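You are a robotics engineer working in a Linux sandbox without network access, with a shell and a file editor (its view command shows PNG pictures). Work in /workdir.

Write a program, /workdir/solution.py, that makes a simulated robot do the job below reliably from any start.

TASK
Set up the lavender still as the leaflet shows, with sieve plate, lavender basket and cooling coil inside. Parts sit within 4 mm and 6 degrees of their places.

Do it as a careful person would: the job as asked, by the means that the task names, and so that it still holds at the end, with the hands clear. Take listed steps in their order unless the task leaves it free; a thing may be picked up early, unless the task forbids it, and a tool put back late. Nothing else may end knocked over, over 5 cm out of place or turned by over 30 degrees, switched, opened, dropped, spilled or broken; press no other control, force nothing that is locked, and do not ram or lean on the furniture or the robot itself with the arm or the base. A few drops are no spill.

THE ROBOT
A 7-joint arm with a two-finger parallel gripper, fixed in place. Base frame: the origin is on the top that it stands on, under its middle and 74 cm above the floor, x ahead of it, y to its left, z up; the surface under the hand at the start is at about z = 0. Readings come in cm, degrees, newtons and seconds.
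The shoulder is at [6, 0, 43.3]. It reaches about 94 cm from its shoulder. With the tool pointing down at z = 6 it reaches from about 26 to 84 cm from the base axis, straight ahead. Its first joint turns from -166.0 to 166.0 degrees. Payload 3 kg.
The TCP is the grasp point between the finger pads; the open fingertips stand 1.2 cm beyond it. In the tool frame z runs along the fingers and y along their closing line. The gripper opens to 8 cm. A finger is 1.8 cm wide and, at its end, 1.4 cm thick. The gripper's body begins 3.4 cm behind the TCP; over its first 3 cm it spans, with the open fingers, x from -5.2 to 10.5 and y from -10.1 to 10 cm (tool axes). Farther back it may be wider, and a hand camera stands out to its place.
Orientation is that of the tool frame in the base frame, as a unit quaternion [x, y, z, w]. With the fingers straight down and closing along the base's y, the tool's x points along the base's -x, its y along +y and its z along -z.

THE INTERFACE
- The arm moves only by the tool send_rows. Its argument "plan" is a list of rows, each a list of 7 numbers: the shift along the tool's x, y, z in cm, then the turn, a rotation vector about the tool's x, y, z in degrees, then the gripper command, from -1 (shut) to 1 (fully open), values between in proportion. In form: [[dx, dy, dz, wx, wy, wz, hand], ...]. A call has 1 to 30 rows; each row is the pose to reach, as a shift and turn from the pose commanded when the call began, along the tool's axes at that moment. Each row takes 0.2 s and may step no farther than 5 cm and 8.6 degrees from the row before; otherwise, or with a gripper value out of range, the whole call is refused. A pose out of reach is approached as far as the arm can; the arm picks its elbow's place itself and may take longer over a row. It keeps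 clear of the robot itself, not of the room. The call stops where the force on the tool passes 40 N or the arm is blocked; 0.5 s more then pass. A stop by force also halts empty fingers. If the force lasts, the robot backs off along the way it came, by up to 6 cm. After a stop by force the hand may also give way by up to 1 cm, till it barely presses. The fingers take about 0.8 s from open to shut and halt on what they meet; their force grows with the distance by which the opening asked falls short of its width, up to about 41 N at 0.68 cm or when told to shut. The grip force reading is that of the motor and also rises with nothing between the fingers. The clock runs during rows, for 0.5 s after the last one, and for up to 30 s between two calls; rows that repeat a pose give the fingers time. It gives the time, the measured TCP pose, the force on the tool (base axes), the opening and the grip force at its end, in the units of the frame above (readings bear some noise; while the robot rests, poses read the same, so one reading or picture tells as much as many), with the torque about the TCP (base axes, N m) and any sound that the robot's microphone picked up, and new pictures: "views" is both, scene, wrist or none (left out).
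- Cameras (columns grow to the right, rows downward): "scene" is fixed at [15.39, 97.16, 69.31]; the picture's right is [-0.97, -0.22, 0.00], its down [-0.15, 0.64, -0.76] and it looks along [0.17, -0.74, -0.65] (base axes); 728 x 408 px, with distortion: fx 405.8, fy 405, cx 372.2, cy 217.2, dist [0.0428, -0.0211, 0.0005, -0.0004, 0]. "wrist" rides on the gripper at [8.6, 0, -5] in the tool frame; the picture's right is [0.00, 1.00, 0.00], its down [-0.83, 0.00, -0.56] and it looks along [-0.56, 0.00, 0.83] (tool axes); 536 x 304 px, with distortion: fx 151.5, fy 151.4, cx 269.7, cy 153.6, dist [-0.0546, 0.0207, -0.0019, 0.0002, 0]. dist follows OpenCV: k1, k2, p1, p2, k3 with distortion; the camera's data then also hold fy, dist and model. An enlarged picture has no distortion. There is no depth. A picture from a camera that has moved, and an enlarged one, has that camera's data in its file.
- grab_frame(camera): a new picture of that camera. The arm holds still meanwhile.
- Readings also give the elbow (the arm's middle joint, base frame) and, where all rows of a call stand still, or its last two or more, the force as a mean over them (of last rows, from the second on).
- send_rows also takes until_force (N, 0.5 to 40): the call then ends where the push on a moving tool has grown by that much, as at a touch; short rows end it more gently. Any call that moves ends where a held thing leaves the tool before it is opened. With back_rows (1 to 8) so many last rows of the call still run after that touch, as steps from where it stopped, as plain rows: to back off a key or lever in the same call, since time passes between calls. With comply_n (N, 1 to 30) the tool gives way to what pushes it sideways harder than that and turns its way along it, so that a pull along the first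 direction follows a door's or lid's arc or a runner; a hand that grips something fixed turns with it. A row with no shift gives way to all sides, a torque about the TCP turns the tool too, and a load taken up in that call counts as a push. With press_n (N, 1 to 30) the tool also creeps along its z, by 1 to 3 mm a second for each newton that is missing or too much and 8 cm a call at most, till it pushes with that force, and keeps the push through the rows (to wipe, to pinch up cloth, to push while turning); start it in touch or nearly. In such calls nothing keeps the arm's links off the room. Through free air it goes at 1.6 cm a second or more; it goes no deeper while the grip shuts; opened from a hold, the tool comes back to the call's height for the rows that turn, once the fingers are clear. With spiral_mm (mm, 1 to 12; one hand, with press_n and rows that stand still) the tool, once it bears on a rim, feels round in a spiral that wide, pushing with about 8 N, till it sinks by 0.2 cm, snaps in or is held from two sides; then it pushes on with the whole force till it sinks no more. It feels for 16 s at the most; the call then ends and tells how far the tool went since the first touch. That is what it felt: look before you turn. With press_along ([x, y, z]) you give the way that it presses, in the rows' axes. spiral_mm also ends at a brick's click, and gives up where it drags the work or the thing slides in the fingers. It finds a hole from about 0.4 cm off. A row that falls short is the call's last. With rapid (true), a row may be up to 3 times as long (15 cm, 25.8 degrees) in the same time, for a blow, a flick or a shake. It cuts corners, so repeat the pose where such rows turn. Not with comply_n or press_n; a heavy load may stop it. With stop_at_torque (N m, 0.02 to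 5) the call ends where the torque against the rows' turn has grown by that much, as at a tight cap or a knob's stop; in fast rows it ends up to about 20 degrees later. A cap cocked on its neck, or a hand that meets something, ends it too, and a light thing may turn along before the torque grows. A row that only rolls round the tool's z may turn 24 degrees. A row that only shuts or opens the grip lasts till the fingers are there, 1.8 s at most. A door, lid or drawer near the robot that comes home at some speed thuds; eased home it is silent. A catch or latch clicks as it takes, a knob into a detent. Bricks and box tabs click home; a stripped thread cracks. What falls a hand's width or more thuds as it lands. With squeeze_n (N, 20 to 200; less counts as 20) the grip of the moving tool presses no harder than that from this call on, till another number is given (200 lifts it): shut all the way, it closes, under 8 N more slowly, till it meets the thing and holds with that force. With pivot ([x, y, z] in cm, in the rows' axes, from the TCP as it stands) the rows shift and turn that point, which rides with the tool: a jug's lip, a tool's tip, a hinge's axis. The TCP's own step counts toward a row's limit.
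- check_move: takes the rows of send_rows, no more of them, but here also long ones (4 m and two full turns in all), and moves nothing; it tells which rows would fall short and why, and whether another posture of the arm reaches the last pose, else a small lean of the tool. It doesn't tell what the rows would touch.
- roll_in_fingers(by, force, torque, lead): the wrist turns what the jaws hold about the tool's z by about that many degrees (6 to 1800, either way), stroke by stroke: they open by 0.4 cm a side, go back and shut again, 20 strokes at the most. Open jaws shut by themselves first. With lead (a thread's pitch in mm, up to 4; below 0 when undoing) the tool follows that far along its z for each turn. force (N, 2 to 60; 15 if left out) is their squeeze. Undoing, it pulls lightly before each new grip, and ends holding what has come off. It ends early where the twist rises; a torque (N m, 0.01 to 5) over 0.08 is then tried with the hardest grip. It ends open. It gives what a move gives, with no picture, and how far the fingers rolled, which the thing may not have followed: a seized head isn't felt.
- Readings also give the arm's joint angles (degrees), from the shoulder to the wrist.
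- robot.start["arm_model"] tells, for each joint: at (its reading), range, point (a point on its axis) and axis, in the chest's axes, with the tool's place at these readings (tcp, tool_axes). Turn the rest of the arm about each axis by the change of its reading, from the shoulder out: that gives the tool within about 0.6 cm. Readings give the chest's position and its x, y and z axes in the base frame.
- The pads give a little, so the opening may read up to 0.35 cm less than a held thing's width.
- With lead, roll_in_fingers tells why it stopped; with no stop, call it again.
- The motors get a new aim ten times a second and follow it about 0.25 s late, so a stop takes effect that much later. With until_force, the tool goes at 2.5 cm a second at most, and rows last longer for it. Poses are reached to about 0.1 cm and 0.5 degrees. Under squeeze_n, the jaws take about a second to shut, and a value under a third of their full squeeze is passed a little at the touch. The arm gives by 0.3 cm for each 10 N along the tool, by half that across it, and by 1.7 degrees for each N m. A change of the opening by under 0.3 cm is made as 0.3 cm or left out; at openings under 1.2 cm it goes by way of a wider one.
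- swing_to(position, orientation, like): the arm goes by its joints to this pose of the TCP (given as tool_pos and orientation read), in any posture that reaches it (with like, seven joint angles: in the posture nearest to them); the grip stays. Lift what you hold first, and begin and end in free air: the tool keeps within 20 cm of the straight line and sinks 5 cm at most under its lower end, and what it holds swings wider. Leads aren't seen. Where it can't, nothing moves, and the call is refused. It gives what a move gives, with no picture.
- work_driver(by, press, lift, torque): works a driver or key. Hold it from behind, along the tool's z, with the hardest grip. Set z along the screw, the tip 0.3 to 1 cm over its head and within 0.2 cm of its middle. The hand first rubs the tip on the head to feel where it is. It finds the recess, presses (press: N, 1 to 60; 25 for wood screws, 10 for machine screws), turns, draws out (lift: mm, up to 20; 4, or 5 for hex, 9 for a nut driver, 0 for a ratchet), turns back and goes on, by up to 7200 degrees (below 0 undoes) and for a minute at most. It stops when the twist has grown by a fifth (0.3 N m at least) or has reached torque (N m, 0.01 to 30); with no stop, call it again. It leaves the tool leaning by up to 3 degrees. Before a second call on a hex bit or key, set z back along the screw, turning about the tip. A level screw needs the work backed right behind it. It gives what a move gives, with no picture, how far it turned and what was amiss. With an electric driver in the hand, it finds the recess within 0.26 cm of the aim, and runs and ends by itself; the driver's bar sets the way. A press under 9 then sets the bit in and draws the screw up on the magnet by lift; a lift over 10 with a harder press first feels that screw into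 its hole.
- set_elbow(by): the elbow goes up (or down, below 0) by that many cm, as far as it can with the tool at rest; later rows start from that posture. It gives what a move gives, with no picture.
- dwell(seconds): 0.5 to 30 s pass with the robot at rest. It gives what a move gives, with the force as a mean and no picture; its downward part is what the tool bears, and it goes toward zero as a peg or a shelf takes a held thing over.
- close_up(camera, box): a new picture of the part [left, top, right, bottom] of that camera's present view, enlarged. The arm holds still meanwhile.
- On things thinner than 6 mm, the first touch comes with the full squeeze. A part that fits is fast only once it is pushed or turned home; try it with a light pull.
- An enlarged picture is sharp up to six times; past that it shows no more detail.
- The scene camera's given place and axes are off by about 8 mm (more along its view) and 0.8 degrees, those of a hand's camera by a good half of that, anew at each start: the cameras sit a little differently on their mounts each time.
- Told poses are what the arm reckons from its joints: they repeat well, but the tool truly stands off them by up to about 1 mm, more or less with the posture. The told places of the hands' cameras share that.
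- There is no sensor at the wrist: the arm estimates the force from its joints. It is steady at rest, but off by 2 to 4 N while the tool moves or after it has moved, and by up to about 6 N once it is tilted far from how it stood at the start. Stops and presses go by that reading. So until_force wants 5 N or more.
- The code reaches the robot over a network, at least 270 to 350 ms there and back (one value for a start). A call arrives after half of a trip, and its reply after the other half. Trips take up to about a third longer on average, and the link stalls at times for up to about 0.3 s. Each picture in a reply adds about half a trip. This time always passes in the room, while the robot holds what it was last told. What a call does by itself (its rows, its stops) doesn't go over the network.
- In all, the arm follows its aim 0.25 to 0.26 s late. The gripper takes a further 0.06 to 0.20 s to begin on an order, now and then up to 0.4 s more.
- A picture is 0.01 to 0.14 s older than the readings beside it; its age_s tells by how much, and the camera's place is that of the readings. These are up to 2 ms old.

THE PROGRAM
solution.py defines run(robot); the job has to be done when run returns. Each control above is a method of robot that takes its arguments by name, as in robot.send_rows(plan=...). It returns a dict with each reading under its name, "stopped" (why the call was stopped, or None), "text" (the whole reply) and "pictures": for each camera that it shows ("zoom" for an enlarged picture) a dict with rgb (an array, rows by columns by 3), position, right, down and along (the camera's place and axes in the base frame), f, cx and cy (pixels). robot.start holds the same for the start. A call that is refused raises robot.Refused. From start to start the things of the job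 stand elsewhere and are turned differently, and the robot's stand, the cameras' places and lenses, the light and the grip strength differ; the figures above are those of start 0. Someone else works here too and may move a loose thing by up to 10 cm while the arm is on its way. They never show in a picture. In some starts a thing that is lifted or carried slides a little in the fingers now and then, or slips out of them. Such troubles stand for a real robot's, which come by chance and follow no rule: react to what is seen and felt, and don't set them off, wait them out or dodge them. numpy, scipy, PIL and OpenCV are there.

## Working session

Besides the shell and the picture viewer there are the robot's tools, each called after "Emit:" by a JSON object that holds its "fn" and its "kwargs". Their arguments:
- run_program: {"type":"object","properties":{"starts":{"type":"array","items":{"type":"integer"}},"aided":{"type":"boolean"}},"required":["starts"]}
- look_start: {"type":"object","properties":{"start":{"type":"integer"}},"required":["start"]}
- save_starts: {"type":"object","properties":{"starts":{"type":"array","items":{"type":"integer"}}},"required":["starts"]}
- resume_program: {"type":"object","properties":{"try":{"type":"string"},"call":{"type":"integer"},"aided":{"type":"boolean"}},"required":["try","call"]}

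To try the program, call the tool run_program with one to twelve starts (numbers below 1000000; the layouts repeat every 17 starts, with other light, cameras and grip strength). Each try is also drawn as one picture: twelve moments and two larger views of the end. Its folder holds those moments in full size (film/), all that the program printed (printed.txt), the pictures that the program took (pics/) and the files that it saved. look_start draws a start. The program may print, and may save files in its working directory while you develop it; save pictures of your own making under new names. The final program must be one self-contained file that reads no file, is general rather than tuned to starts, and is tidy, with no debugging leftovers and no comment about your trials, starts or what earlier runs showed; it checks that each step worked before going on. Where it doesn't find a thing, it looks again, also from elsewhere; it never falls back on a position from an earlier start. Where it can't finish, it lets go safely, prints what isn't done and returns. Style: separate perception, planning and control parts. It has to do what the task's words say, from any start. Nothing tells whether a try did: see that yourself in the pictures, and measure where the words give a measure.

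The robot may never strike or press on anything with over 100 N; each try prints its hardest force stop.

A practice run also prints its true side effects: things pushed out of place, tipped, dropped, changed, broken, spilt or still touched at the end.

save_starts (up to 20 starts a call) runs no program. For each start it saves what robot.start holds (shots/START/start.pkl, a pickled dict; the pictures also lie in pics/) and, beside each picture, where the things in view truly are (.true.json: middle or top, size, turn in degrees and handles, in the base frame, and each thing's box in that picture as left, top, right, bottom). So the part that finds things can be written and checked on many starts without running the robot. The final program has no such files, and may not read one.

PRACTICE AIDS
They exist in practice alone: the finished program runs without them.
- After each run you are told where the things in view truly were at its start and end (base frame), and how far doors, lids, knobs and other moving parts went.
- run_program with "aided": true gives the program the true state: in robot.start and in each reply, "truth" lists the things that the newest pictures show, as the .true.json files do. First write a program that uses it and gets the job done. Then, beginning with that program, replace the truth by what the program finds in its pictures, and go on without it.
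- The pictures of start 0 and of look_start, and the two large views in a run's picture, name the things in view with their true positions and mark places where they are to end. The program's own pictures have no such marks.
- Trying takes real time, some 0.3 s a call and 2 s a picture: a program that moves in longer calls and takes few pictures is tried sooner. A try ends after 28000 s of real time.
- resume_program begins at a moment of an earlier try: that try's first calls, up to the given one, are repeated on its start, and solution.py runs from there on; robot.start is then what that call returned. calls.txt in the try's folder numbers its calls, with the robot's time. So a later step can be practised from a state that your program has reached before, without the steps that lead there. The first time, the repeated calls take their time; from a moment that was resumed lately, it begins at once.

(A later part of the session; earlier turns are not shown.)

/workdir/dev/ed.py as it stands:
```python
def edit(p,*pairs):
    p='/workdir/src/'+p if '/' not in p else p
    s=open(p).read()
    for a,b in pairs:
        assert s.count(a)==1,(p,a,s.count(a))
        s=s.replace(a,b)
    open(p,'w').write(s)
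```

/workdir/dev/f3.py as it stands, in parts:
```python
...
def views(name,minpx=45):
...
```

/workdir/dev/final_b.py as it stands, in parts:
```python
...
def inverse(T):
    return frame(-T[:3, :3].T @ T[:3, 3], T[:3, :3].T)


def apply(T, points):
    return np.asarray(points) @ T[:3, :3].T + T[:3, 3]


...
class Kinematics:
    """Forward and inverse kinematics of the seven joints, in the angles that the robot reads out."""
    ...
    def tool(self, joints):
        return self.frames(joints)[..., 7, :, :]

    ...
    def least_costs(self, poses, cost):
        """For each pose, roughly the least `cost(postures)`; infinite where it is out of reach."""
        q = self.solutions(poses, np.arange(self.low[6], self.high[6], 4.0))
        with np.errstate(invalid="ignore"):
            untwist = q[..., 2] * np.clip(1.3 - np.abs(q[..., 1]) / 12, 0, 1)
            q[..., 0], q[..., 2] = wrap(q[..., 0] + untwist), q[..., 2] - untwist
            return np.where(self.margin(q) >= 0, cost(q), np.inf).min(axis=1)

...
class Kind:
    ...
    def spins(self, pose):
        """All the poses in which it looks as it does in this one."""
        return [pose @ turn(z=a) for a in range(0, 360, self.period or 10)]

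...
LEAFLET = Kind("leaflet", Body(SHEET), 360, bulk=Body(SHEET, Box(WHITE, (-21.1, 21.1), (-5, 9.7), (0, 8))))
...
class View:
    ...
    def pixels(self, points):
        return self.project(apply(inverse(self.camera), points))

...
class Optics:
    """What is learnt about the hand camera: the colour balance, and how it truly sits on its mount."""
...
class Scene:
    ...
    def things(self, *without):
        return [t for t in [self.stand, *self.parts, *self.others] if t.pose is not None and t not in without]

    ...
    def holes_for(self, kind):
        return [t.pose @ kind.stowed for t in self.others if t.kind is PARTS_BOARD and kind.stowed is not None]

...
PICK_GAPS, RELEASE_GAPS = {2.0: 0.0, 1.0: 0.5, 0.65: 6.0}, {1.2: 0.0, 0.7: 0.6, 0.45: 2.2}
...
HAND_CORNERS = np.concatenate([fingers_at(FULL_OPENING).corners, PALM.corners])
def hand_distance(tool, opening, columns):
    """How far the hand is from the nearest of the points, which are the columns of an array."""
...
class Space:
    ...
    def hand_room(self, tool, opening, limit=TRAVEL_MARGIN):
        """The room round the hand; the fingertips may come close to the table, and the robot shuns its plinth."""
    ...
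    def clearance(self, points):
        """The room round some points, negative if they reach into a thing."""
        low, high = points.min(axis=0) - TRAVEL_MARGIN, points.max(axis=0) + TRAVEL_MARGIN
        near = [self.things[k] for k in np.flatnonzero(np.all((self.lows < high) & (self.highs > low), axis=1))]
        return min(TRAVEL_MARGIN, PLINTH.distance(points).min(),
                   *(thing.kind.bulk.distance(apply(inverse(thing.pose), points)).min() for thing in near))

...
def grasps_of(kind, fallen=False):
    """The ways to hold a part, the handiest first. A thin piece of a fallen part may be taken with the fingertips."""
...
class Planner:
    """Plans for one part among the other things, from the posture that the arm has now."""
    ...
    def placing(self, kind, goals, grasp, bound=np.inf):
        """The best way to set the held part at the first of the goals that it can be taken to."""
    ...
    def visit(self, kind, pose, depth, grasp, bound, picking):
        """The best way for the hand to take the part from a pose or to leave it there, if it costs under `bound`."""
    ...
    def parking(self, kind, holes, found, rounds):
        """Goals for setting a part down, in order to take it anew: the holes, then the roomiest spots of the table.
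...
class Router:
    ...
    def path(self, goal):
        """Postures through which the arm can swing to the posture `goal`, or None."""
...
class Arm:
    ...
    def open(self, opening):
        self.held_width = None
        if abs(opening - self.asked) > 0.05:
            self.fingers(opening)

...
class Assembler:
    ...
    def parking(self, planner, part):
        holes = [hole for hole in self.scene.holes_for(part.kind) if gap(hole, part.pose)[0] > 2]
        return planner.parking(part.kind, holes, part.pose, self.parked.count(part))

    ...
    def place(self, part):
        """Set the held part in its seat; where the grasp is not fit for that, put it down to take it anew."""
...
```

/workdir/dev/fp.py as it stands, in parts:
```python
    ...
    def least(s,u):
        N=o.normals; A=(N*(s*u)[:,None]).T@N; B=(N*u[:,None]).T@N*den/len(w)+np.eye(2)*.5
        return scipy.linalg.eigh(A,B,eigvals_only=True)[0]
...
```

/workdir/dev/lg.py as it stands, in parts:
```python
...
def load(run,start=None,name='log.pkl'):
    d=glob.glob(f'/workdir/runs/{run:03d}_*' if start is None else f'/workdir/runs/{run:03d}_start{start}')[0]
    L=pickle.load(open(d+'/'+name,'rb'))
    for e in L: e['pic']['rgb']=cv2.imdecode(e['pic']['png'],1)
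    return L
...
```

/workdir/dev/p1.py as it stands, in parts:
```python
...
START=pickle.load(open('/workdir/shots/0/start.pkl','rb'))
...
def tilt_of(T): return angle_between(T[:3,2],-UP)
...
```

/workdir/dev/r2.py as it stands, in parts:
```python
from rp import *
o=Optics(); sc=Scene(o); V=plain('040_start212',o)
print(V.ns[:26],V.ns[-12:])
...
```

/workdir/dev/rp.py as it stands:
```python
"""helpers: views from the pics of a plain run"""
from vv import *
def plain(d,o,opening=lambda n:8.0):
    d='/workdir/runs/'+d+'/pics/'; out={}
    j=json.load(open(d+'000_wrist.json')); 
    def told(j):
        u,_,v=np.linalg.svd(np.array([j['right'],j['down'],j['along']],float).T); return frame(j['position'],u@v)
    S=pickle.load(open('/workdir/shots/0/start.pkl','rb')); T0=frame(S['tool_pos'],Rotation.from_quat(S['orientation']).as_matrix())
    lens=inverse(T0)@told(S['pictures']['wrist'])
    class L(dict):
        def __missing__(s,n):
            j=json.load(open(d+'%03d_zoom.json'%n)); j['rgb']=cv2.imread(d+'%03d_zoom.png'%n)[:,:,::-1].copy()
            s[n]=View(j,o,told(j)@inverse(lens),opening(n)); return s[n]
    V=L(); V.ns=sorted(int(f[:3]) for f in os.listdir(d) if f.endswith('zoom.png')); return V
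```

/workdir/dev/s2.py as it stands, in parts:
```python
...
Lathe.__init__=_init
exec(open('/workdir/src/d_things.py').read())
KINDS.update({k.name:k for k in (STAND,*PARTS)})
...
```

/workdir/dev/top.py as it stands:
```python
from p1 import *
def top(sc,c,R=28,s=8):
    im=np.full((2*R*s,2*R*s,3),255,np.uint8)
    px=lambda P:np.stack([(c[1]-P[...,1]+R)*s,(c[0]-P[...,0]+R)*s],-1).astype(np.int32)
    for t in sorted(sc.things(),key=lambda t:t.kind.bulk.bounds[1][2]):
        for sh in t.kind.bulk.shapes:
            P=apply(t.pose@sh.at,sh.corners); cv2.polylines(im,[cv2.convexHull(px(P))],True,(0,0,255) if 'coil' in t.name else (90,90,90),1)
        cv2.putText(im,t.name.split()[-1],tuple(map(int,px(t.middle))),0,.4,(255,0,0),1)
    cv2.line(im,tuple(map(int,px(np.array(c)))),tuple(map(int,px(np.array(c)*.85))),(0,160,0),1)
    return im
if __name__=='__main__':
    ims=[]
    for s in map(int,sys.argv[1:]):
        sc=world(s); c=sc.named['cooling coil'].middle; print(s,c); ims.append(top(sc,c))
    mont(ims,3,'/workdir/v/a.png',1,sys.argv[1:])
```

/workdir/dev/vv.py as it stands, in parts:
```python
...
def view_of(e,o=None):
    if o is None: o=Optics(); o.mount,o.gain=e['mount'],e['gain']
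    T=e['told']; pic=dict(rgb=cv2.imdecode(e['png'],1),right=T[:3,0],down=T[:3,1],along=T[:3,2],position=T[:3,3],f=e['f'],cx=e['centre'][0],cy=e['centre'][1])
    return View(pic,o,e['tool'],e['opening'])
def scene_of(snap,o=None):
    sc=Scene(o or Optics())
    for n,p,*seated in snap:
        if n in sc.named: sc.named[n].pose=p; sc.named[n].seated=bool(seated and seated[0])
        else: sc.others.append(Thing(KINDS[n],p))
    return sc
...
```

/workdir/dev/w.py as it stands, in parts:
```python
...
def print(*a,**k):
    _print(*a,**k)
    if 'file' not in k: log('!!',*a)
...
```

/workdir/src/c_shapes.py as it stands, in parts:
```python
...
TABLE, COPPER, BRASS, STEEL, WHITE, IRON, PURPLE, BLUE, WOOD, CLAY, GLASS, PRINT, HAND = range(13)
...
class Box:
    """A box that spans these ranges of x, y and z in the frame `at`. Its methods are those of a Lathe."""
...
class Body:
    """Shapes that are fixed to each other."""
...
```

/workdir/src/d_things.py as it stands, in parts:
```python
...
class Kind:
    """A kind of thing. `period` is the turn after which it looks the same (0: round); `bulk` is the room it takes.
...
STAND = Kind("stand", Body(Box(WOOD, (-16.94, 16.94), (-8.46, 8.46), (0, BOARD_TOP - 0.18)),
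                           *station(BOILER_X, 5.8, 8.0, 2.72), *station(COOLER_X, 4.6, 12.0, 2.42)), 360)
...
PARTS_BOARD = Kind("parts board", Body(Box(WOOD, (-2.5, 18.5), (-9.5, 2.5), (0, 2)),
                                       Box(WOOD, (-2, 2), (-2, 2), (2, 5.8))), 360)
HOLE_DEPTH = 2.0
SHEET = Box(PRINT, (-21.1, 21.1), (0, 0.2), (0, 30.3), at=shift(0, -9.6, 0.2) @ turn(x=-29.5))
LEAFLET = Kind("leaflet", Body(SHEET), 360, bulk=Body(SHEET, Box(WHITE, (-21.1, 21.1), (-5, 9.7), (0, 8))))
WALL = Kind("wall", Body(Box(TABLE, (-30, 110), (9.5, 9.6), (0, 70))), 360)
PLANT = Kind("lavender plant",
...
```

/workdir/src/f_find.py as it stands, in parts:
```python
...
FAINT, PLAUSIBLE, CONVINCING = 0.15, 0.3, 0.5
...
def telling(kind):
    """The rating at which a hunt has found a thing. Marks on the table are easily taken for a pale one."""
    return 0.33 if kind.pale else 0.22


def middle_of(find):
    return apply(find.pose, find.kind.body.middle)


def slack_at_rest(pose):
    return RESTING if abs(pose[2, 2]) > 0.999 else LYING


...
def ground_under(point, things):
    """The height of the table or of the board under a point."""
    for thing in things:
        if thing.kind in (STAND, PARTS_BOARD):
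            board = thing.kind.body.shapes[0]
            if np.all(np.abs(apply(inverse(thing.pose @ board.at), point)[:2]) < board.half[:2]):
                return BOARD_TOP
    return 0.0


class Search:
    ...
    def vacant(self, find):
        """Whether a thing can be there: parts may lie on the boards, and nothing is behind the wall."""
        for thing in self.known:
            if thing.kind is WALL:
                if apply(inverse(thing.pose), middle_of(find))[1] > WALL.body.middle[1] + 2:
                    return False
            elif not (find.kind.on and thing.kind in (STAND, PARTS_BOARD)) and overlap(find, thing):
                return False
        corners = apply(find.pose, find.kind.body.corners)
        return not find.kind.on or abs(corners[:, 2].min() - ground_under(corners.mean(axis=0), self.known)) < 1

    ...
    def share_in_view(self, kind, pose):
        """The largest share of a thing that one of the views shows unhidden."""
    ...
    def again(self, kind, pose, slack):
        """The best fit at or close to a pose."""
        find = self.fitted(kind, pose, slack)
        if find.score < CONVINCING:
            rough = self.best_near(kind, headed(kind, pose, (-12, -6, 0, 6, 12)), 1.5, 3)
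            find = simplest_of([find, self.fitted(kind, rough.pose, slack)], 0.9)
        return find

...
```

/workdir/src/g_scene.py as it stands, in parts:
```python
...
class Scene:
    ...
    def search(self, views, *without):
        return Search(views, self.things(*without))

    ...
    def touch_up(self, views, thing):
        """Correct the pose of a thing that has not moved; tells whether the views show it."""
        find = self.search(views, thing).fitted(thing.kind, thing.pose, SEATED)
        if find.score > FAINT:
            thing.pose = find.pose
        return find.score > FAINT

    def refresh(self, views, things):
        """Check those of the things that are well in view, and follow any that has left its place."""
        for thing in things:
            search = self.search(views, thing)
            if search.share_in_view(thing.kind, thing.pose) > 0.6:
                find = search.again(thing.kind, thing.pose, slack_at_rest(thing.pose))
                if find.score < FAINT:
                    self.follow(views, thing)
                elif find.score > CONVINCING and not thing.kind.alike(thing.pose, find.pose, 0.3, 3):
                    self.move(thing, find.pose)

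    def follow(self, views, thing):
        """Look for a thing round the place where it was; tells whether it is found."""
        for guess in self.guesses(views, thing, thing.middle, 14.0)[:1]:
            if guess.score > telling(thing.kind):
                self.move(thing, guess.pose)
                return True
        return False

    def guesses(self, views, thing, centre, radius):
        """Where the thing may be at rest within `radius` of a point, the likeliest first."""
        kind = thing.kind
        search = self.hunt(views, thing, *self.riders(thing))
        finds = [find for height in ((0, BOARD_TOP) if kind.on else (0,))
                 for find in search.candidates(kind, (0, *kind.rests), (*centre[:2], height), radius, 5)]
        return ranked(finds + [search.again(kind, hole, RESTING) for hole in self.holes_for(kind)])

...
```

View /workdir/v/a.png

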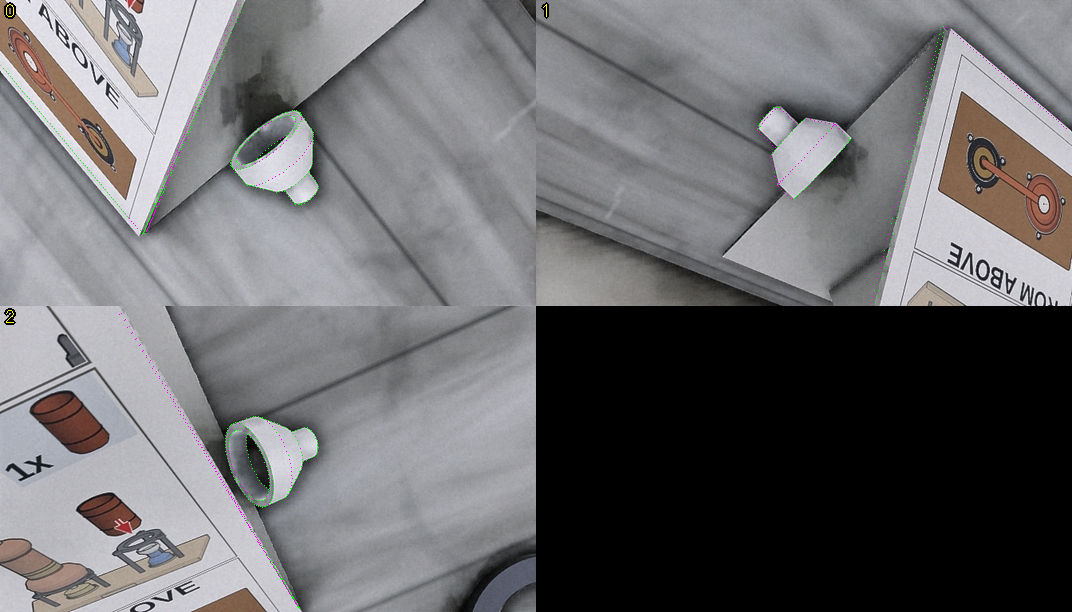

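```bash
cd /workdir/dev && cat > r3.py <<'EOF'
from p1 import *
import collections
K=Kinematics(START); q=np.array(START['joint angles'],float)
W=pickle.load(open('w212.pkl','rb')); sc=scene_of(W['things']); sc.table=W['table']
part=sc.named['funnel']; k=part.kind; P=Planner(K,sc.things(part),sc.table,q)
leaf=[t for t in sc.others if t.kind is LEAFLET][0]
print('in leaflet frame',apply(inverse(leaf.pose),part.middle),'clear',P.space.clearance(apply(part.pose,k.points)))
goals=P.parking(k,[h for h in sc.holes_for(k)],part.pose,0); print(len(goals),[(round(g.cost),g.pose[:3,3].round()) for g in goals[:60:6]])
for g in grasps_of(k,True):
    rooms=[]
    for pose in k.spins(part.pose):
        T=pose@g.tool
        if T[2,2]<.3: rooms.append((max(P.space.hand_room(T,g.width+e,1.2) for e in PICK_GAPS),tilt_of(T),K.least_costs([T],K.strain)[0]))
    rooms=[r for r in rooms if r[0]>0.0]
    v=P.visit(k,part.pose,0,g,35,True) if rooms else None
    pl=v and P.placing(k,goals,g)
    if rooms: print('c%.1f w%.1f'%(g.cost,g.width),g.tool[:3,3].round(2),'t%.0f'%tilt_of(g.tool),[np.round(r,2).tolist() for r in sorted(rooms)[::-1][:2]],v and round(v.cost,1),pl and round(pl.cost,1))
print(len(grasps_of(k,True)))
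from top import top
im=top(sc,part.middle,30,9); cv2.imwrite('/workdir/v/a.png',im)
EOF
OMP_NUM_THREADS=1 python3 r3.py
```

```text
in leaflet frame [23.34 -1.81  1.69] clear -0.2668153506217763
39 [(0, array([ 12., -43.,   1.])), (8, array([56.,  0.,  1.])), (8, array([49.,  8.,  1.])), (11, array([56.,  0.,  2.])), (11, array([49.,  8.,  2.])), (14, array([56.,  0.,  3.])), (14, array([49.,  8.,  3.]))]
245
```

```bash
cd /workdir/dev && cat > r4.py <<'EOF'
from p1 import *
K=Kinematics(START); q=np.array(START['joint angles'],float)
W=pickle.load(open('w212.pkl','rb')); sc=scene_of(W['things']); sc.table=W['table']
part=sc.named['funnel']; k=part.kind; P=Planner(K,sc.things(part),sc.table,q)
def lim(T,op):
    c=apply(T,HAND_CORNERS); r={'table':c[:,2].min()-.08}
    for t,cl in zip(P.space.things,P.space.clouds): r[t.name]=min(r.get(t.name,9),hand_distance(T,op,cl))
    n=min(r,key=r.get); return round(float(r[n]),2),n
for g in grasps_of(k,True):
    rooms=sorted([(lim(p@g.tool,g.width+1),round(tilt_of(p@g.tool))) for p in k.spins(part.pose) if (p@g.tool)[2,2]<.3])[::-1][:2]
    if rooms and rooms[0][0][0]>-.45: print('c%.1f w%.1f'%(g.cost,g.width),g.tool[:3,3].round(2),'t%.0f'%tilt_of(g.tool),rooms)
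EOF
OMP_NUM_THREADS=1 python3 r4.py; cat top.py
```

```text
c3.3 w4.0 [0.  0.  3.4] t110 [((-0.4, 'leaflet'), 47), ((-0.47, 'leaflet'), 48)]
c3.3 w4.0 [0.   0.   2.53] t75 [((-0.32, 'leaflet'), 14), ((-0.7, 'leaflet'), 12)]
c3.4 w4.0 [0.   0.   2.75] t90 [((-0.32, 'leaflet'), 27), ((-0.49, 'leaflet'), 28)]
c3.4 w4.0 [0.   0.   2.75] t90 [((-0.3, 'leaflet'), 27), ((-0.4, 'leaflet'), 28)]
c3.9 w4.0 [0.  0.  2.5] t90 [((-0.37, 'leaflet'), 28), ((-0.4, 'leaflet'), 27)]
c3.9 w4.0 [0.  0.  2.5] t90 [((-0.3, 'leaflet'), 27), ((-0.34, 'table'), 28)]
c4.0 w4.0 [0. 0. 3.] t90 [((-0.26, 'leaflet'), 27), ((-0.5, 'leaflet'), 28)]
c4.0 w4.0 [0. 0. 3.] t90 [((-0.3, 'leaflet'), 27), ((-0.6, 'leaflet'), 28)]
c5.4 w4.0 [0.   0.   3.25] t90 [((-0.4, 'leaflet'), 27), ((-0.71, 'leaflet'), 28)]
c5.4 w4.0 [0.   0.   3.25] t90 [((-0.3, 'leaflet'), 27), ((-0.8, 'leaflet'), 32)]
c5.5 w4.0 [0.  0.  2.9] t110 [((-0.4, 'leaflet'), 47), ((-0.51, 'leaflet'), 48)]
c7.6 w4.0 [0.  0.  3.5] t90 [((-0.4, 'leaflet'), 27), ((-0.67, 'table'), 32)]
c7.6 w4.0 [0.  0.  3.5] t90 [((-0.4, 'leaflet'), 27), ((-1.2, 'wall'), 29)]
c7.8 w4.0 [0.   0.   2.65] t110 [((-0.4, 'leaflet'), 47), ((-0.62, 'leaflet'), 48)]
c8.4 w1.5 [0.4 0.  0.3] t90 [((-0.42, 'table'), 27), ((-0.98, 'table'), 28)]
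c8.4 w1.5 [-0.4  0.   0.3] t90 [((-0.42, 'table'), 27), ((-0.98, 'table'), 28)]
c10.7 w4.0 [0.   0.   3.73] t90 [((-0.4, 'leaflet'), 27), ((-0.57, 'table'), 32)]
c10.7 w4.0 [0.   0.   3.73] t90 [((-0.4, 'leaflet'), 27), ((-1.2, 'wall'), 29)]
c11.0 w4.0 [0.   0.   2.42] t110 [((-0.4, 'leaflet'), 47), ((-0.73, 'leaflet'), 48)]
c12.7 w1.5 [0.7  0.   0.14] t110 [((-0.22, 'table'), 47), ((-0.79, 'table'), 48)]
c13.4 w4.0 [0.  0.  3.9] t90 [((-0.4, 'leaflet'), 27), ((-0.49, 'table'), 32)]
c13.4 w4.0 [0.  0.  3.9] t90 [((-0.4, 'leaflet'), 27), ((-1.2, 'wall'), 29)]
c13.8 w4.0 [0.   0.   2.25] t110 [((-0.4, 'leaflet'), 47), ((-0.68, 'leaflet'), 48)]
c15.4 w1.5 [ 0.7   0.   -0.11] t110 [((-0.33, 'table'), 47), ((-0.9, 'table'), 48)]
c18.5 w1.5 [ 0.7   0.   -0.34] t110 [((-0.43, 'table'), 47), ((-1.0, 'table'), 48)]
from p1 import *
def top(sc,c,R=28,s=8):
    im=np.full((2*R*s,2*R*s,3),255,np.uint8)
    px=lambda P:np.stack([(c[1]-P[...,1]+R)*s,(c[0]-P[...,0]+R)*s],-1).astype(np.int32)
    for t in sorted(sc.things(),key=lambda t:t.kind.bulk.bounds[1][2]):
        for sh in t.kind.bulk.shapes:
            P=apply(t.pose@sh.at,sh.corners); cv2.polylines(im,[cv2.convexHull(px(P))],True,(0,0,255) if 'coil' in t.name else (90,90,90),1)
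        cv2.putText(im,t.name.split()[-1],tuple(map(int,px(t.middle))),0,.4,(255,0,0),1)
    cv2.line(im,tuple(map(int,px(np.array(c)))),tuple(map(int,px(np.array(c)*.85))),(0,160,0),1)
    return im
if __name__=='__main__':
    ims=[]
    for s in map(int,sys.argv[1:]):
        sc=world(s); c=sc.named['cooling coil'].middle; print(s,c); ims.append(top(sc,c))
    mont(ims,3,'/workdir/v/a.png',1,sys.argv[1:])
```

View /workdir/v/a.png

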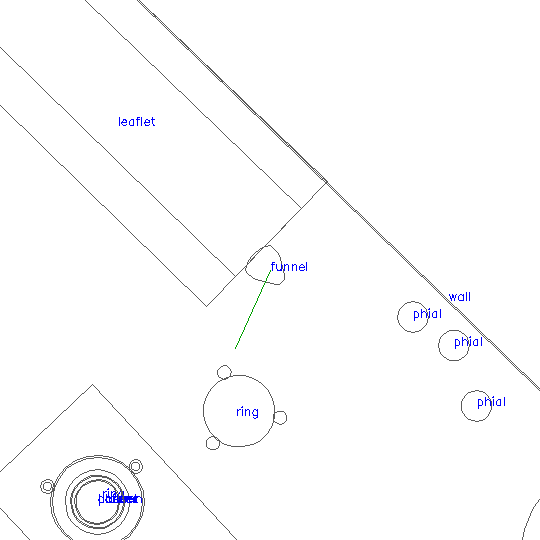

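```bash
cd /workdir/dev && cat > r5.py <<'EOF'
from rp import *
# find logged views that look at the leaflet from its ends or its back
best=[]
for d in sorted(glob.glob('/workdir/runs/03[1-4]*')):
    if not os.path.exists(d+'/views.pkl'): continue
    V=pickle.load(open(d+'/views.pkl','rb')); snap=V[-1]['after']; L=[p for n,p,_ in snap if n=='leaflet']
    if not L: continue
    for e in V:
        c=apply(inverse(L[0]),e['told'][:3,3]); seen=apply(inverse(e['told'])@L[0],[0,3,6])
        if abs(c[0])>24 and seen[2]>5:
            px=e['f']*seen[:2]/seen[2]+e['centre']
            if 0<px[0]<536 and 0<px[1]<304: best.append((c[1]-c[2]*.577+9.6,d.split('/')[-1],e['n'],c.round(),e['f'],dict(e,leaf=L[0])))
    best=sorted(best,key=lambda b:-b[0])[:12]
for b in best: print(b[:5])
pickle.dump([b[5] for b in best],open('leafviews.pkl','wb'))
EOF
OMP_NUM_THREADS=1 python3 r5.py; cd /workdir; python3 - <<'EOF'
import cv2,numpy as np,glob
ims=[]
for s in range(17):
    im=cv2.imread(f'/workdir/shots/{s}/pics/000_scene.png')
    if im is None: im=cv2.imread(sorted(glob.glob(f'/workdir/shots/{s}/pics/*scene*.png'))[0])
    im=cv2.resize(im,None,fx=.44,fy=.44,interpolation=cv2.INTER_AREA); cv2.putText(im,str(s),(5,25),0,.8,(0,0,255),2); ims.append(im)
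ims+= [np.zeros_like(ims[0])]*3
cv2.imwrite('v/a.png',np.vstack([np.hstack(ims[i:i+4]) for i in range(0,20,4)]))
EOF
```

```text
(np.float64(1.4431188241764001), '032_start136', 151, array([39.,  2., 17.]), 147.2)
(np.float64(-3.392357154468593), '032_start138', 117, array([43., -4., 15.]), 205.6)
(np.float64(-3.700270934867021), '031_start121', 125, array([43., -5., 15.]), 188.2)
(np.float64(-4.0320875842520465), '032_start136', 135, array([ 43., -12.,   3.]), 196.7)
(np.float64(-4.476517592207017), '032_start136', 133, array([ 43., -12.,   4.]), 197.1)
(np.float64(-5.27171166801528), '032_start136', 128, array([ 42., -12.,   6.]), 193.2)
(np.float64(-5.488833046611054), '032_start136', 138, array([ 43., -12.,   6.]), 196.7)
(np.float64(-5.670697282452876), '032_start138', 108, array([43., -4., 19.]), 147.2)
(np.float64(-5.9479930674636865), '031_start121', 115, array([43., -5., 19.]), 147.2)
(np.float64(-6.0606867675073115), '031_start128', 756, array([ 45., -11.,   8.]), 287.5)
(np.float64(-6.061985882354056), '031_start128', 757, array([ 45., -11.,   8.]), 212.5)
(np.float64(-8.22262297171982), '031_start119', 749, array([42., -6., 21.]), 147.2)
```

View /workdir/v/a.png

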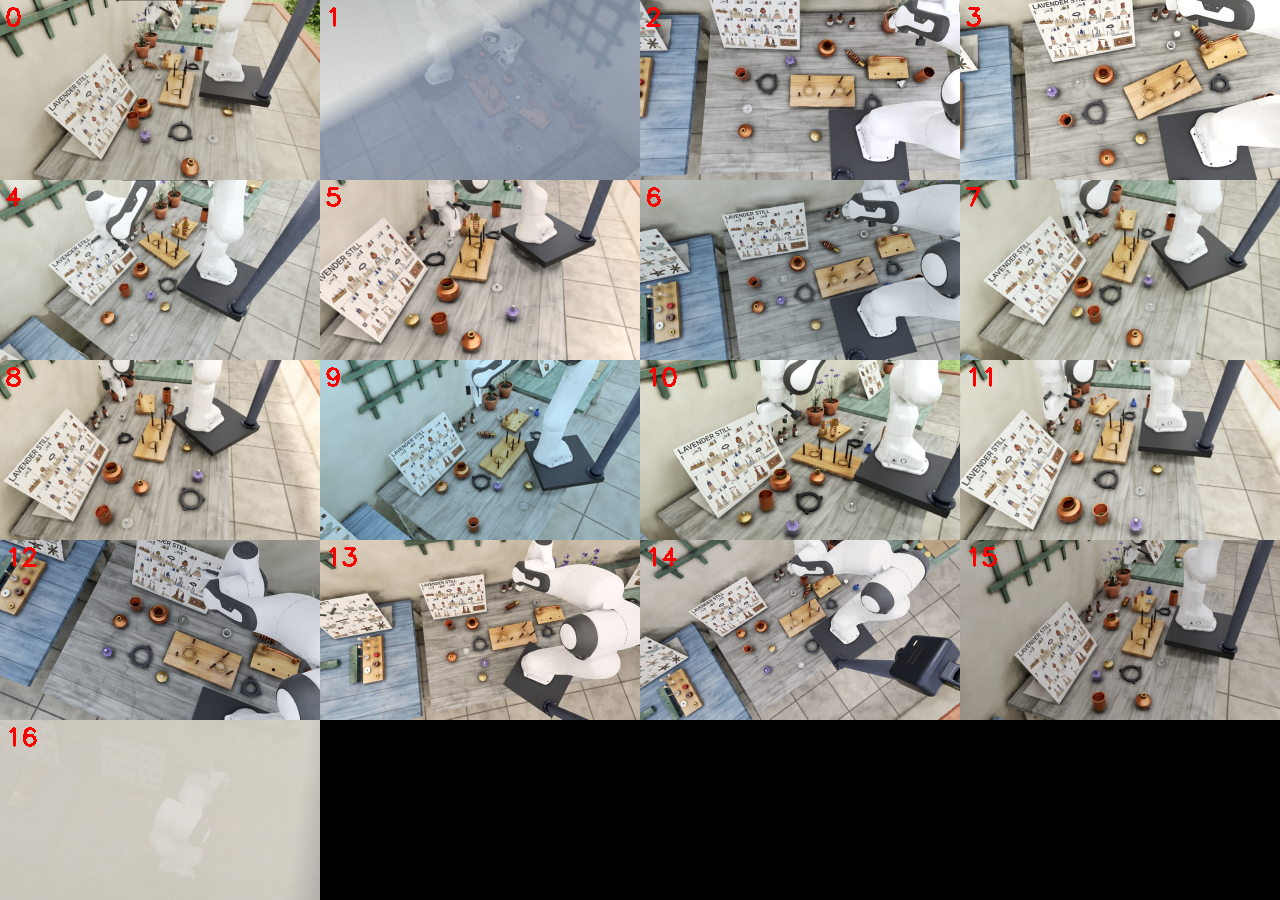

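```bash
cd /workdir/dev && cat > r6.py <<'EOF'
from rp import *
E=pickle.load(open('leafviews.pkl','rb'))
W=pickle.load(open('w212.pkl','rb')); o=Optics(); o.mount,o.gain=W['mount'],W['gain']; V=plain('040_start212',o); L2=[p for n,p,_ in W['things'] if n=='leaflet'][0]
def draw(v,L,s,box=None):
    im=cv2.resize(v.rgb[:,:,::-1],None,fx=s,fy=s,interpolation=cv2.INTER_CUBIC)
    def px(P): return tuple(((v.pixels(apply(L,np.array(P,float)))+.5)*s).astype(int).tolist())
    for y in range(-10,13,2):
        cv2.circle(im,px((21.1,y,0)),2,(0,0,255),-1); 
        if y%4==0: cv2.putText(im,str(y),px((22,y,0)),0,.4,(0,0,255),1)
    for x in range(-21,22,3): cv2.circle(im,px((x,4,0.2)),2,(255,0,0),-1)
    if box: 
        c=px((15,2,5)); im=im[max(c[1]-170,0):c[1]+170,max(c[0]-250,0):c[0]+250]; out=np.zeros((340,500,3),np.uint8); out[:im.shape[0],:im.shape[1]]=im; return out
    return im
ims=[draw(view_of(E[i]),E[i]['leaf'],3,True) for i in (0,1,3,9)]
ims+=[cv2.resize(draw(V[n],L2,1),(500,340*0+284)) for n in V.ns[-3:-1]]
ims=[np.pad(i,((0,340-i.shape[0]),(0,0),(0,0))) for i in ims]
cv2.imwrite('/workdir/v/a.png',np.vstack([np.hstack(ims[i:i+2]) for i in (0,2,4)]))
EOF
OMP_NUM_THREADS=1 python3 r6.py; grep -h -A12 '"leaflet"' /workdir/shots/0/pics/000_scene.true.json | head -40
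```

```text
(no output)
```

View /workdir/v/a.png

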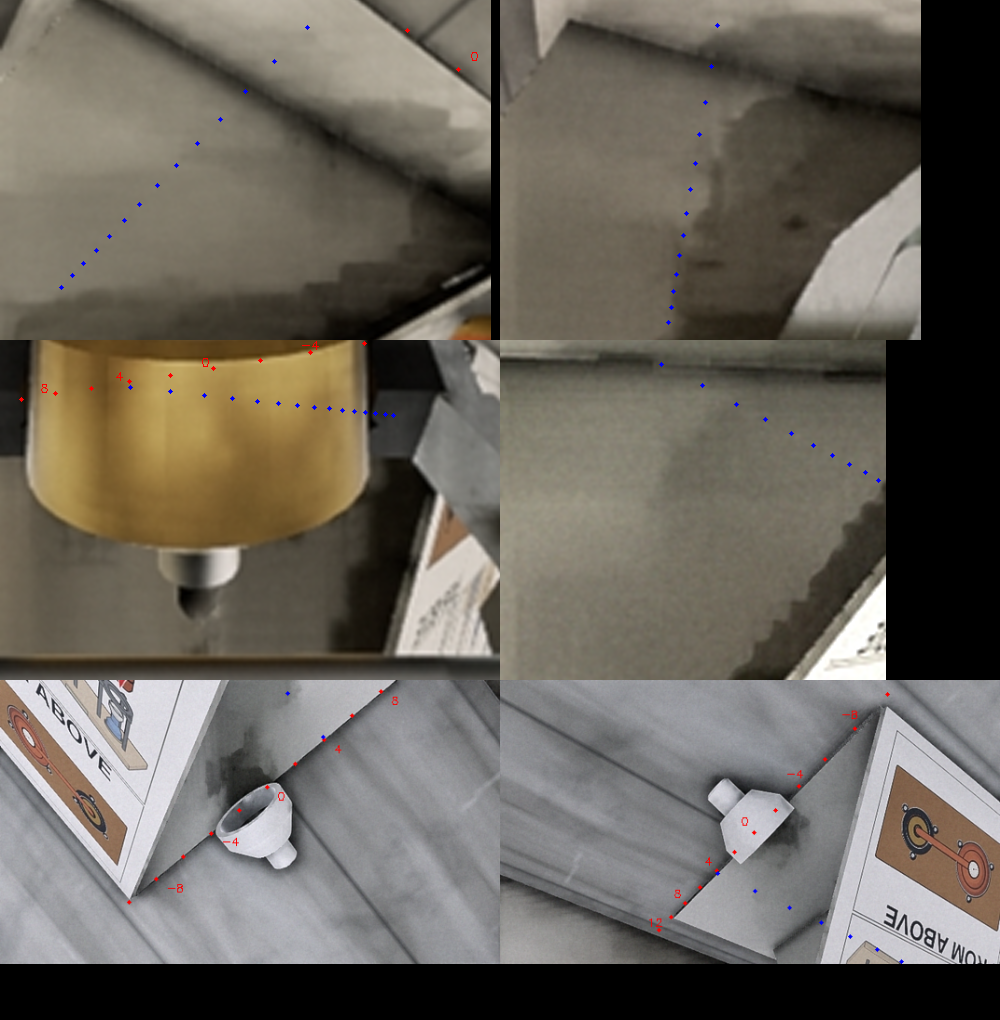

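```bash
cd /workdir/dev && rm -rf src_ctx13 && cp -r ../src src_ctx13 && cat ed.py && python3 - <<'EOF'
from ed import edit
edit('d_things.py',
('''LEAFLET = Kind("leaflet", Body(SHEET), 360, bulk=Body(SHEET, Box(WHITE, (-21.1, 21.1), (-5, 9.7), (0, 8))))
''','''EASEL = Box(WHITE, (-21.1, 21.1), (-9.6, 9.7), (0, 0.2)), Box(WHITE, (-13, 13), (-5, 9.7), (0, 8))
LEAFLET = Kind("leaflet", Body(SHEET), 360, bulk=Body(SHEET, *EASEL))
'''),
('''HOLE_DEPTH = 2.0
''','''BOARDS, HOLE_DEPTH = (STAND, PARTS_BOARD), 2.0
'''))
edit('f_find.py',
('''        if thing.kind in (STAND, PARTS_BOARD):''','''        if thing.kind in BOARDS:'''),
('''thing.kind in (STAND, PARTS_BOARD)) and overlap''','''thing.kind in BOARDS) and overlap'''),
('''def middle_of(find):''','''def doubtful(find):
    """Whether a thing may have left its place. A board that is moved along its edges still fits there a little."""
    return find.score < (0.4 if find.kind in BOARDS else FAINT)


def middle_of(find):'''))
edit('g_scene.py',
('''        """Correct the pose of a thing that has not moved; tells whether the views show it."""''',
 '''        """Correct the pose of a thing that has not moved; tells whether the views bear that out."""'''),
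('''        return find.score > FAINT

    def refresh''','''        return not doubtful(find)

    def refresh'''),
('''            if search.share_in_view(thing.kind, thing.pose) > 0.6:
                find = search.again(thing.kind, thing.pose, slack_at_rest(thing.pose))
                if find.score < FAINT:
                    self.follow(views, thing)
''','''            if search.share_in_view(thing.kind, thing.pose) > (0.4 if thing.kind in BOARDS else 0.6):
                find = search.again(thing.kind, thing.pose, slack_at_rest(thing.pose))
                if doubtful(find):
                    self.follow(views, thing, 1.2 * find.score)
'''),
('''    def follow(self, views, thing):
        """Look for a thing round the place where it was; tells whether it is found."""
        for guess in self.guesses(views, thing, thing.middle, 14.0)[:1]:
            if guess.score > telling(thing.kind):''','''    def follow(self, views, thing, least=0.0):
        """Look for a thing round the place where it was; tells whether it is found, with this rating at least."""
        for guess in self.guesses(views, thing, thing.middle, 14.0)[:1]:
            if guess.score > max(telling(thing.kind), least):'''))
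EOF
OMP_NUM_THREADS=1 python3 r3.py | tail -22; cat ../src/c_shapes.py
```

```text
def edit(p,*pairs):
    p='/workdir/src/'+p if '/' not in p else p
    s=open(p).read()
    for a,b in pairs:
        assert s.count(a)==1,(p,a,s.count(a))
        s=s.replace(a,b)
    open(p,'w').write(s)
in leaflet frame [23.34 -1.81  1.69] clear 0.35041454536289973
39 [(0, array([ 12., -43.,   1.])), (8, array([56.,  0.,  1.])), (8, array([49.,  8.,  1.])), (11, array([56.,  0.,  2.])), (11, array([49.,  8.,  2.])), (14, array([56.,  0.,  3.])), (14, array([49.,  8.,  3.]))]
245
# ======================================================================
# Shapes: they give their edges, stop rays and tell distances
# ======================================================================

TABLE, COPPER, BRASS, STEEL, WHITE, IRON, PURPLE, BLUE, WOOD, CLAY, GLASS, PRINT, HAND = range(13)


class Lathe:
    """A turned shape. The outline runs out along the bottom, up the outside and down the inside,
    as (radius, height) pairs; a material among them holds from the next pair on."""

    def __init__(self, *outline, at=None, rims=True):
        corners, materials, material = [], [], None
        for item in outline:
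            if isinstance(item, tuple):
                corners.append(item)
                materials.append(material)
            else:
                material = item
        self.at = np.eye(4) if at is None else at
        self.rims = rims
        self.start = np.array(corners, float)
        self.step = np.roll(self.start, -1, axis=0) - self.start
        self.materials = np.array(materials)
        real = self.start[:, 0] + np.abs(self.step[:, 0]) > 0
        self.start, self.step, self.materials = self.start[real], self.step[real], self.materials[real]
        self.length = np.linalg.norm(self.step, axis=1)
        self.normal = self.step[:, ::-1] * [1, -1] / self.length[:, None]
        radii, heights = np.array(corners, float).T
        self.middle = apply(self.at, [0, 0, (heights.min() + heights.max()) / 2])
        self.reach = math.hypot(radii.max(), np.ptp(heights) / 2)
        self.corners = np.concatenate([np.outer(radii, level(a)) + np.outer(heights, UP) for a in range(0, 360, 15)])

    def edges(self, eye, spacing):
        """Points on the rims and the outline as seen from `eye`, their tangents, and directions off the surface."""
        out, bearing = math.hypot(eye[0], eye[1]), math.atan2(eye[1], eye[0])
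        rows = []
        for k, ((r, z), normal) in enumerate(zip(self.start, self.normal)):
            if self.rims and r > 0:
                a = np.linspace(0, 2 * np.pi, max(8, int(2 * np.pi * r / spacing)), endpoint=False)
                sight = np.stack([out * np.cos(a - bearing) - r, np.full(len(a), eye[2] - z)], axis=1)
                before = self.normal[k - 1]
                faces, faced = sight @ normal > 0, sight @ before > 0
                marked = normal @ before < 0.88 or self.materials[k] != self.materials[k - 1]
                convex = self.step[k] @ before < 0
                a = a[(faces & faced & marked) | ((faces != faced) & convex)]
                rows.append(self._ring(a, (r, z), None, unit(normal + before)))
            if normal[0] > 0.05 and out > 1e-6:
                cosine = (r - normal[1] * (eye[2] - z) / normal[0]) / out
                count = int(self.length[k] / spacing + 0.5)
                if abs(cosine) < 1 and count:
                    line = self.start[k] + np.outer((np.arange(count) + 0.5) / count, self.step[k])
                    for side in (-1, 1):
                        a = np.full(count, bearing + side * math.acos(cosine))
                        rows.append(self._ring(a, line.T, unit(self.step[k]), normal))
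        return np.concatenate(rows) if rows else np.zeros((0, 3, 3))

    @staticmethod
    def _ring(a, place, direction, off):
        def spun(rz):
            return np.stack([rz[0] * np.cos(a), rz[0] * np.sin(a), rz[1] + 0 * a], axis=1)
        tangent = np.stack([-np.sin(a), np.cos(a), 0 * a], axis=1) if direction is None else spun(direction)
        return np.stack([spun(place), tangent, spun(off)], axis=1)

    def cast(self, origins, rays):
        """Where each ray first meets the shape, in ray lengths, and the material there."""
        (r0, z0), (dr, dz) = self.start.T, self.step.T
        a = np.sum(rays[:, :2] ** 2, axis=1)[:, None]
        b = np.sum(rays[:, :2] * origins[:, :2], axis=1)[:, None]
        c = np.sum(origins[:, :2] ** 2, axis=1)[:, None]
        height = origins[:, 2:] - z0
        l0, l1 = dr * height + dz * r0, dr * rays[:, 2:]
        best = np.full(l0.shape, np.inf)
        with np.errstate(invalid="ignore", divide="ignore"):
            root = np.abs(dz) * np.sqrt(dz ** 2 * (b * b - a * c) + a * l0 ** 2 - 2 * b * l0 * l1 + c * l1 ** 2 + 1e-12)
            square, half = dz ** 2 * a - l1 ** 2, l0 * l1 - dz ** 2 * b
            for t in ((half + root) / square, (half - root) / square):
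                r, z = np.sqrt(np.abs(a * t * t + 2 * b * t + c)) - r0, height + t * rays[:, 2:]
                share = (r * dr + z * dz) / self.length ** 2
                hit = (t > 0) & (t < best) & (share >= 0) & (share <= 1) & (np.abs(r * dz - z * dr) < 1e-3)
                best = np.where(hit, t, best)
        first = best.argmin(axis=1)
        return best[np.arange(len(best)), first], self.materials[first]

    def distance(self, points):
        """Distance from the surface, negative within the material."""
        r = np.hypot(points[:, 0], points[:, 1])[:, None] - self.start[:, 0]
        z = points[:, 2:] - self.start[:, 1]
        dr, dz = self.step.T
        share = np.clip((r * dr + z * dz) / self.length ** 2, 0, 1)
        distance = np.hypot(r - share * dr, z - share * dz).min(axis=1)
        crossings = ((z < 0) != (z < dz)) & ((r * dz - z * dr) * dz < 0)
        return np.where(crossings.sum(axis=1) % 2 == 1, -distance, distance)

    def surface(self, spacing):
        rings = []
        for start, step, length in zip(self.start, self.step, self.length):
            count = math.ceil(length / spacing)
            for r, z in start + np.outer(np.arange(count) / count, step):
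                a = np.linspace(0, 2 * np.pi, math.ceil(2 * np.pi * r / spacing) + 1, endpoint=False)
                rings.append(np.stack([r * np.cos(a), r * np.sin(a), z + 0 * a], axis=1))
        return np.concatenate(rings)


def tube(material, radius, a, b):
    length = np.linalg.norm(np.subtract(b, a))
    return Lathe(material, (0, 0), (radius, 0), (radius, length), (0, length),
                 at=frame(a, swing(UP, np.subtract(b, a))), rims=False)


class Box:
    """A box that spans these ranges of x, y and z in the frame `at`. Its methods are those of a Lathe."""

    def __init__(self, material, x, y, z, at=None):
        low, high = np.sort([x, y, z], axis=1).T
        self.materials, self.half = np.array([material]), (high - low) / 2
        self.at = (np.eye(4) if at is None else at) @ frame((low + high) / 2)
        self.middle, self.reach = self.at[:3, 3], np.linalg.norm(self.half)
        self.corners = self.half * list(itertools.product((-1, 1), repeat=3))

    def edges(self, eye, spacing):
        rows = []
        for k in range(3):
            count = max(1, int(2 * self.half[k] / spacing))
            along = np.eye(3)[k]
            for signs in ((1, 1), (1, -1), (-1, 1), (-1, -1)):
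                off = np.insert(np.array(signs, float), k, 0)
                line = off * self.half + np.outer((np.arange(count) + 0.5) / count * 2 - 1, along * self.half)
                if np.any((eye - line[0]) * off > 0):
                    rows.append(np.stack([line, along + 0 * line, unit(off) + 0 * line], axis=1))
        return np.concatenate(rows) if rows else np.zeros((0, 3, 3))

    def cast(self, origins, rays):
        with np.errstate(divide="ignore", invalid="ignore"):
            a, b = (-self.half - origins) / rays, (self.half - origins) / rays
        enter, leave = np.minimum(a, b).max(axis=1), np.maximum(a, b).min(axis=1)
        return np.where((enter < leave) & (leave > 0), np.maximum(enter, 0), np.inf), self.materials.repeat(len(rays))

    def distance(self, points):
        beyond = np.abs(points) - self.half
        return np.linalg.norm(np.maximum(beyond, 0), axis=1) + np.minimum(beyond.max(axis=1), 0)

    def surface(self, spacing):
        axes = [np.linspace(-h, h, math.ceil(2 * h / spacing) + 1) for h in self.half]
        faces = [np.meshgrid(*[axis[[0, -1]] if k == flat else axis for k, axis in enumerate(axes)])
                 for flat in range(3)]
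        return np.concatenate([np.stack(face, axis=-1).reshape(-1, 3) for face in faces])


class Body:
    """Shapes that are fixed to each other."""

    def __init__(self, *shapes):
        self.shapes = shapes
        self._surfaces = {}
        self.corners = np.concatenate([apply(s.at, s.corners) for s in shapes])
        self.bounds = self.corners.min(axis=0), self.corners.max(axis=0)
        self.middle = (self.bounds[0] + self.bounds[1]) / 2
        self.reach = np.linalg.norm(self.corners - self.middle, axis=1).max()

    def edges(self, eye, spacing):
        """The edge points that the body itself does not hide from `eye`, and their tangents."""
        rows = []
        for shape in self.shapes:
            found = shape.edges(apply(inverse(shape.at), eye), spacing) @ shape.at[:3, :3].T
            found[:, 0] += shape.at[:3, 3]
            rows.append(found)
        points, tangents, off = np.concatenate(rows).transpose(1, 0, 2)
        lifted = points + 0.02 * off
        seen = self.cast(lifted, eye - lifted)[0] > 1
        return points[seen], tangents[seen]

    def cast(self, origins, rays):
        origins = np.broadcast_to(origins, rays.shape)
        first, material = np.full(len(rays), np.inf), np.full(len(rays), -1)
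        directions = unit(rays)
        for shape in self.shapes:
            offset = shape.middle - origins
            aside = np.sum(offset ** 2, axis=1) - np.sum(offset * directions, axis=1) ** 2
            near = np.flatnonzero(aside < shape.reach ** 2)
            if len(near):
                t, what = shape.cast(apply(inverse(shape.at), origins[near]), rays[near] @ shape.at[:3, :3])
                closer = t < first[near]
                first[near[closer]], material[near[closer]] = t[closer], what[closer]
        return first, material

    def distance(self, points):
        return functools.reduce(np.minimum, (s.distance(apply(inverse(s.at), points)) for s in self.shapes))

    def surface(self, spacing):
        if spacing not in self._surfaces:
            self._surfaces[spacing] = np.concatenate([apply(s.at, s.surface(spacing)) for s in self.shapes])
        return self._surfaces[spacing]


class Field:
    """A body's distances, tabled on a grid that reaches `beyond` it."""

    def __init__(self, body, cell, beyond=3.0):
        self.low, self.cell = (body.bounds[0] - beyond)[:, None].astype(np.float32), cell
        x, y, z = (np.arange(low - beyond, high + beyond + cell, cell) for low, high in zip(*body.bounds))
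        self.values = np.array([body.distance(np.stack(np.meshgrid([a], y, z, indexing="ij"), axis=-1).reshape(-1, 3))
                                for a in x], np.float32).ravel()
        self.last = np.array([[len(x) - 1], [len(y) - 1], [len(z) - 1]], np.float32)
        self.strides = np.array([len(y) * len(z), len(z), 1], np.float32)

    def nearest(self, columns):
        """The least distance of the points, which are the columns of an array."""
        cells = np.minimum(np.maximum(np.rint((columns - self.low) / self.cell), 0), self.last)
        return float(self.values.take((self.strides @ cells).astype(np.int32)).min(initial=np.inf))
```

```bash
cd /workdir/dev && OMP_NUM_THREADS=1 python3 r4.py | head -30
```

```text
c3.3 w4.0 [0.  0.  3.4] t110 [((-0.4, 'leaflet'), 47), ((-0.45, 'leaflet'), 48)]
c3.3 w4.0 [0.   0.   2.53] t75 [((-0.32, 'leaflet'), 14), ((-0.7, 'leaflet'), 12)]
c3.4 w4.0 [0.   0.   3.65] t110 [((-0.43, 'leaflet'), 48), ((-0.52, 'leaflet'), 47)]
c3.4 w4.0 [0.   0.   2.75] t90 [((-0.32, 'leaflet'), 27), ((-0.49, 'leaflet'), 28)]
c3.4 w4.0 [0.   0.   2.75] t90 [((-0.1, 'leaflet'), 27), ((-0.4, 'leaflet'), 28)]
c3.9 w4.0 [0.  0.  2.5] t90 [((-0.37, 'leaflet'), 28), ((-0.4, 'leaflet'), 27)]
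c3.9 w4.0 [0.  0.  2.5] t90 [((-0.1, 'leaflet'), 27), ((-0.34, 'table'), 28)]
c4.0 w4.0 [0. 0. 3.] t90 [((-0.26, 'leaflet'), 27), ((-0.5, 'leaflet'), 28)]
c4.0 w4.0 [0. 0. 3.] t90 [((-0.1, 'leaflet'), 27), ((-0.6, 'leaflet'), 28)]
c5.4 w4.0 [0.   0.   3.25] t90 [((-0.4, 'leaflet'), 27), ((-0.71, 'leaflet'), 28)]
c5.4 w4.0 [0.   0.   3.25] t90 [((-0.1, 'leaflet'), 27), ((-0.8, 'leaflet'), 32)]
c5.5 w4.0 [0.  0.  2.9] t110 [((-0.4, 'leaflet'), 47), ((-0.51, 'leaflet'), 48)]
c7.6 w4.0 [0.  0.  3.5] t90 [((-0.4, 'leaflet'), 27), ((-0.67, 'table'), 32)]
c7.6 w4.0 [0.  0.  3.5] t90 [((-0.1, 'leaflet'), 27), ((-1.2, 'wall'), 29)]
c7.8 w4.0 [0.   0.   2.65] t110 [((-0.4, 'leaflet'), 47), ((-0.62, 'leaflet'), 48)]
c8.4 w1.5 [0.4 0.  0.3] t90 [((-0.42, 'table'), 27), ((-0.98, 'table'), 28)]
c8.4 w1.5 [-0.4  0.   0.3] t90 [((-0.42, 'table'), 27), ((-0.98, 'table'), 28)]
c10.7 w4.0 [0.   0.   3.73] t90 [((-0.4, 'leaflet'), 27), ((-0.57, 'table'), 32)]
c10.7 w4.0 [0.   0.   3.73] t90 [((-0.1, 'leaflet'), 27), ((-1.2, 'wall'), 29)]
c11.0 w4.0 [0.   0.   2.42] t110 [((-0.4, 'leaflet'), 47), ((-0.73, 'leaflet'), 48)]
c12.7 w1.5 [0.7  0.   0.14] t110 [((-0.22, 'table'), 47), ((-0.79, 'table'), 48)]
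c13.4 w4.0 [0.  0.  3.9] t90 [((-0.4, 'leaflet'), 27), ((-0.49, 'table'), 32)]
c13.4 w4.0 [0.  0.  3.9] t90 [((-0.1, 'leaflet'), 27), ((-1.2, 'wall'), 29)]
c13.8 w4.0 [0.   0.   2.25] t110 [((-0.4, 'leaflet'), 47), ((-0.68, 'leaflet'), 48)]
c15.4 w1.5 [ 0.7   0.   -0.11] t110 [((-0.33, 'table'), 47), ((-0.9, 'table'), 48)]
c18.5 w1.5 [ 0.7   0.   -0.34] t110 [((-0.43, 'table'), 47), ((-1.0, 'table'), 48)]
```

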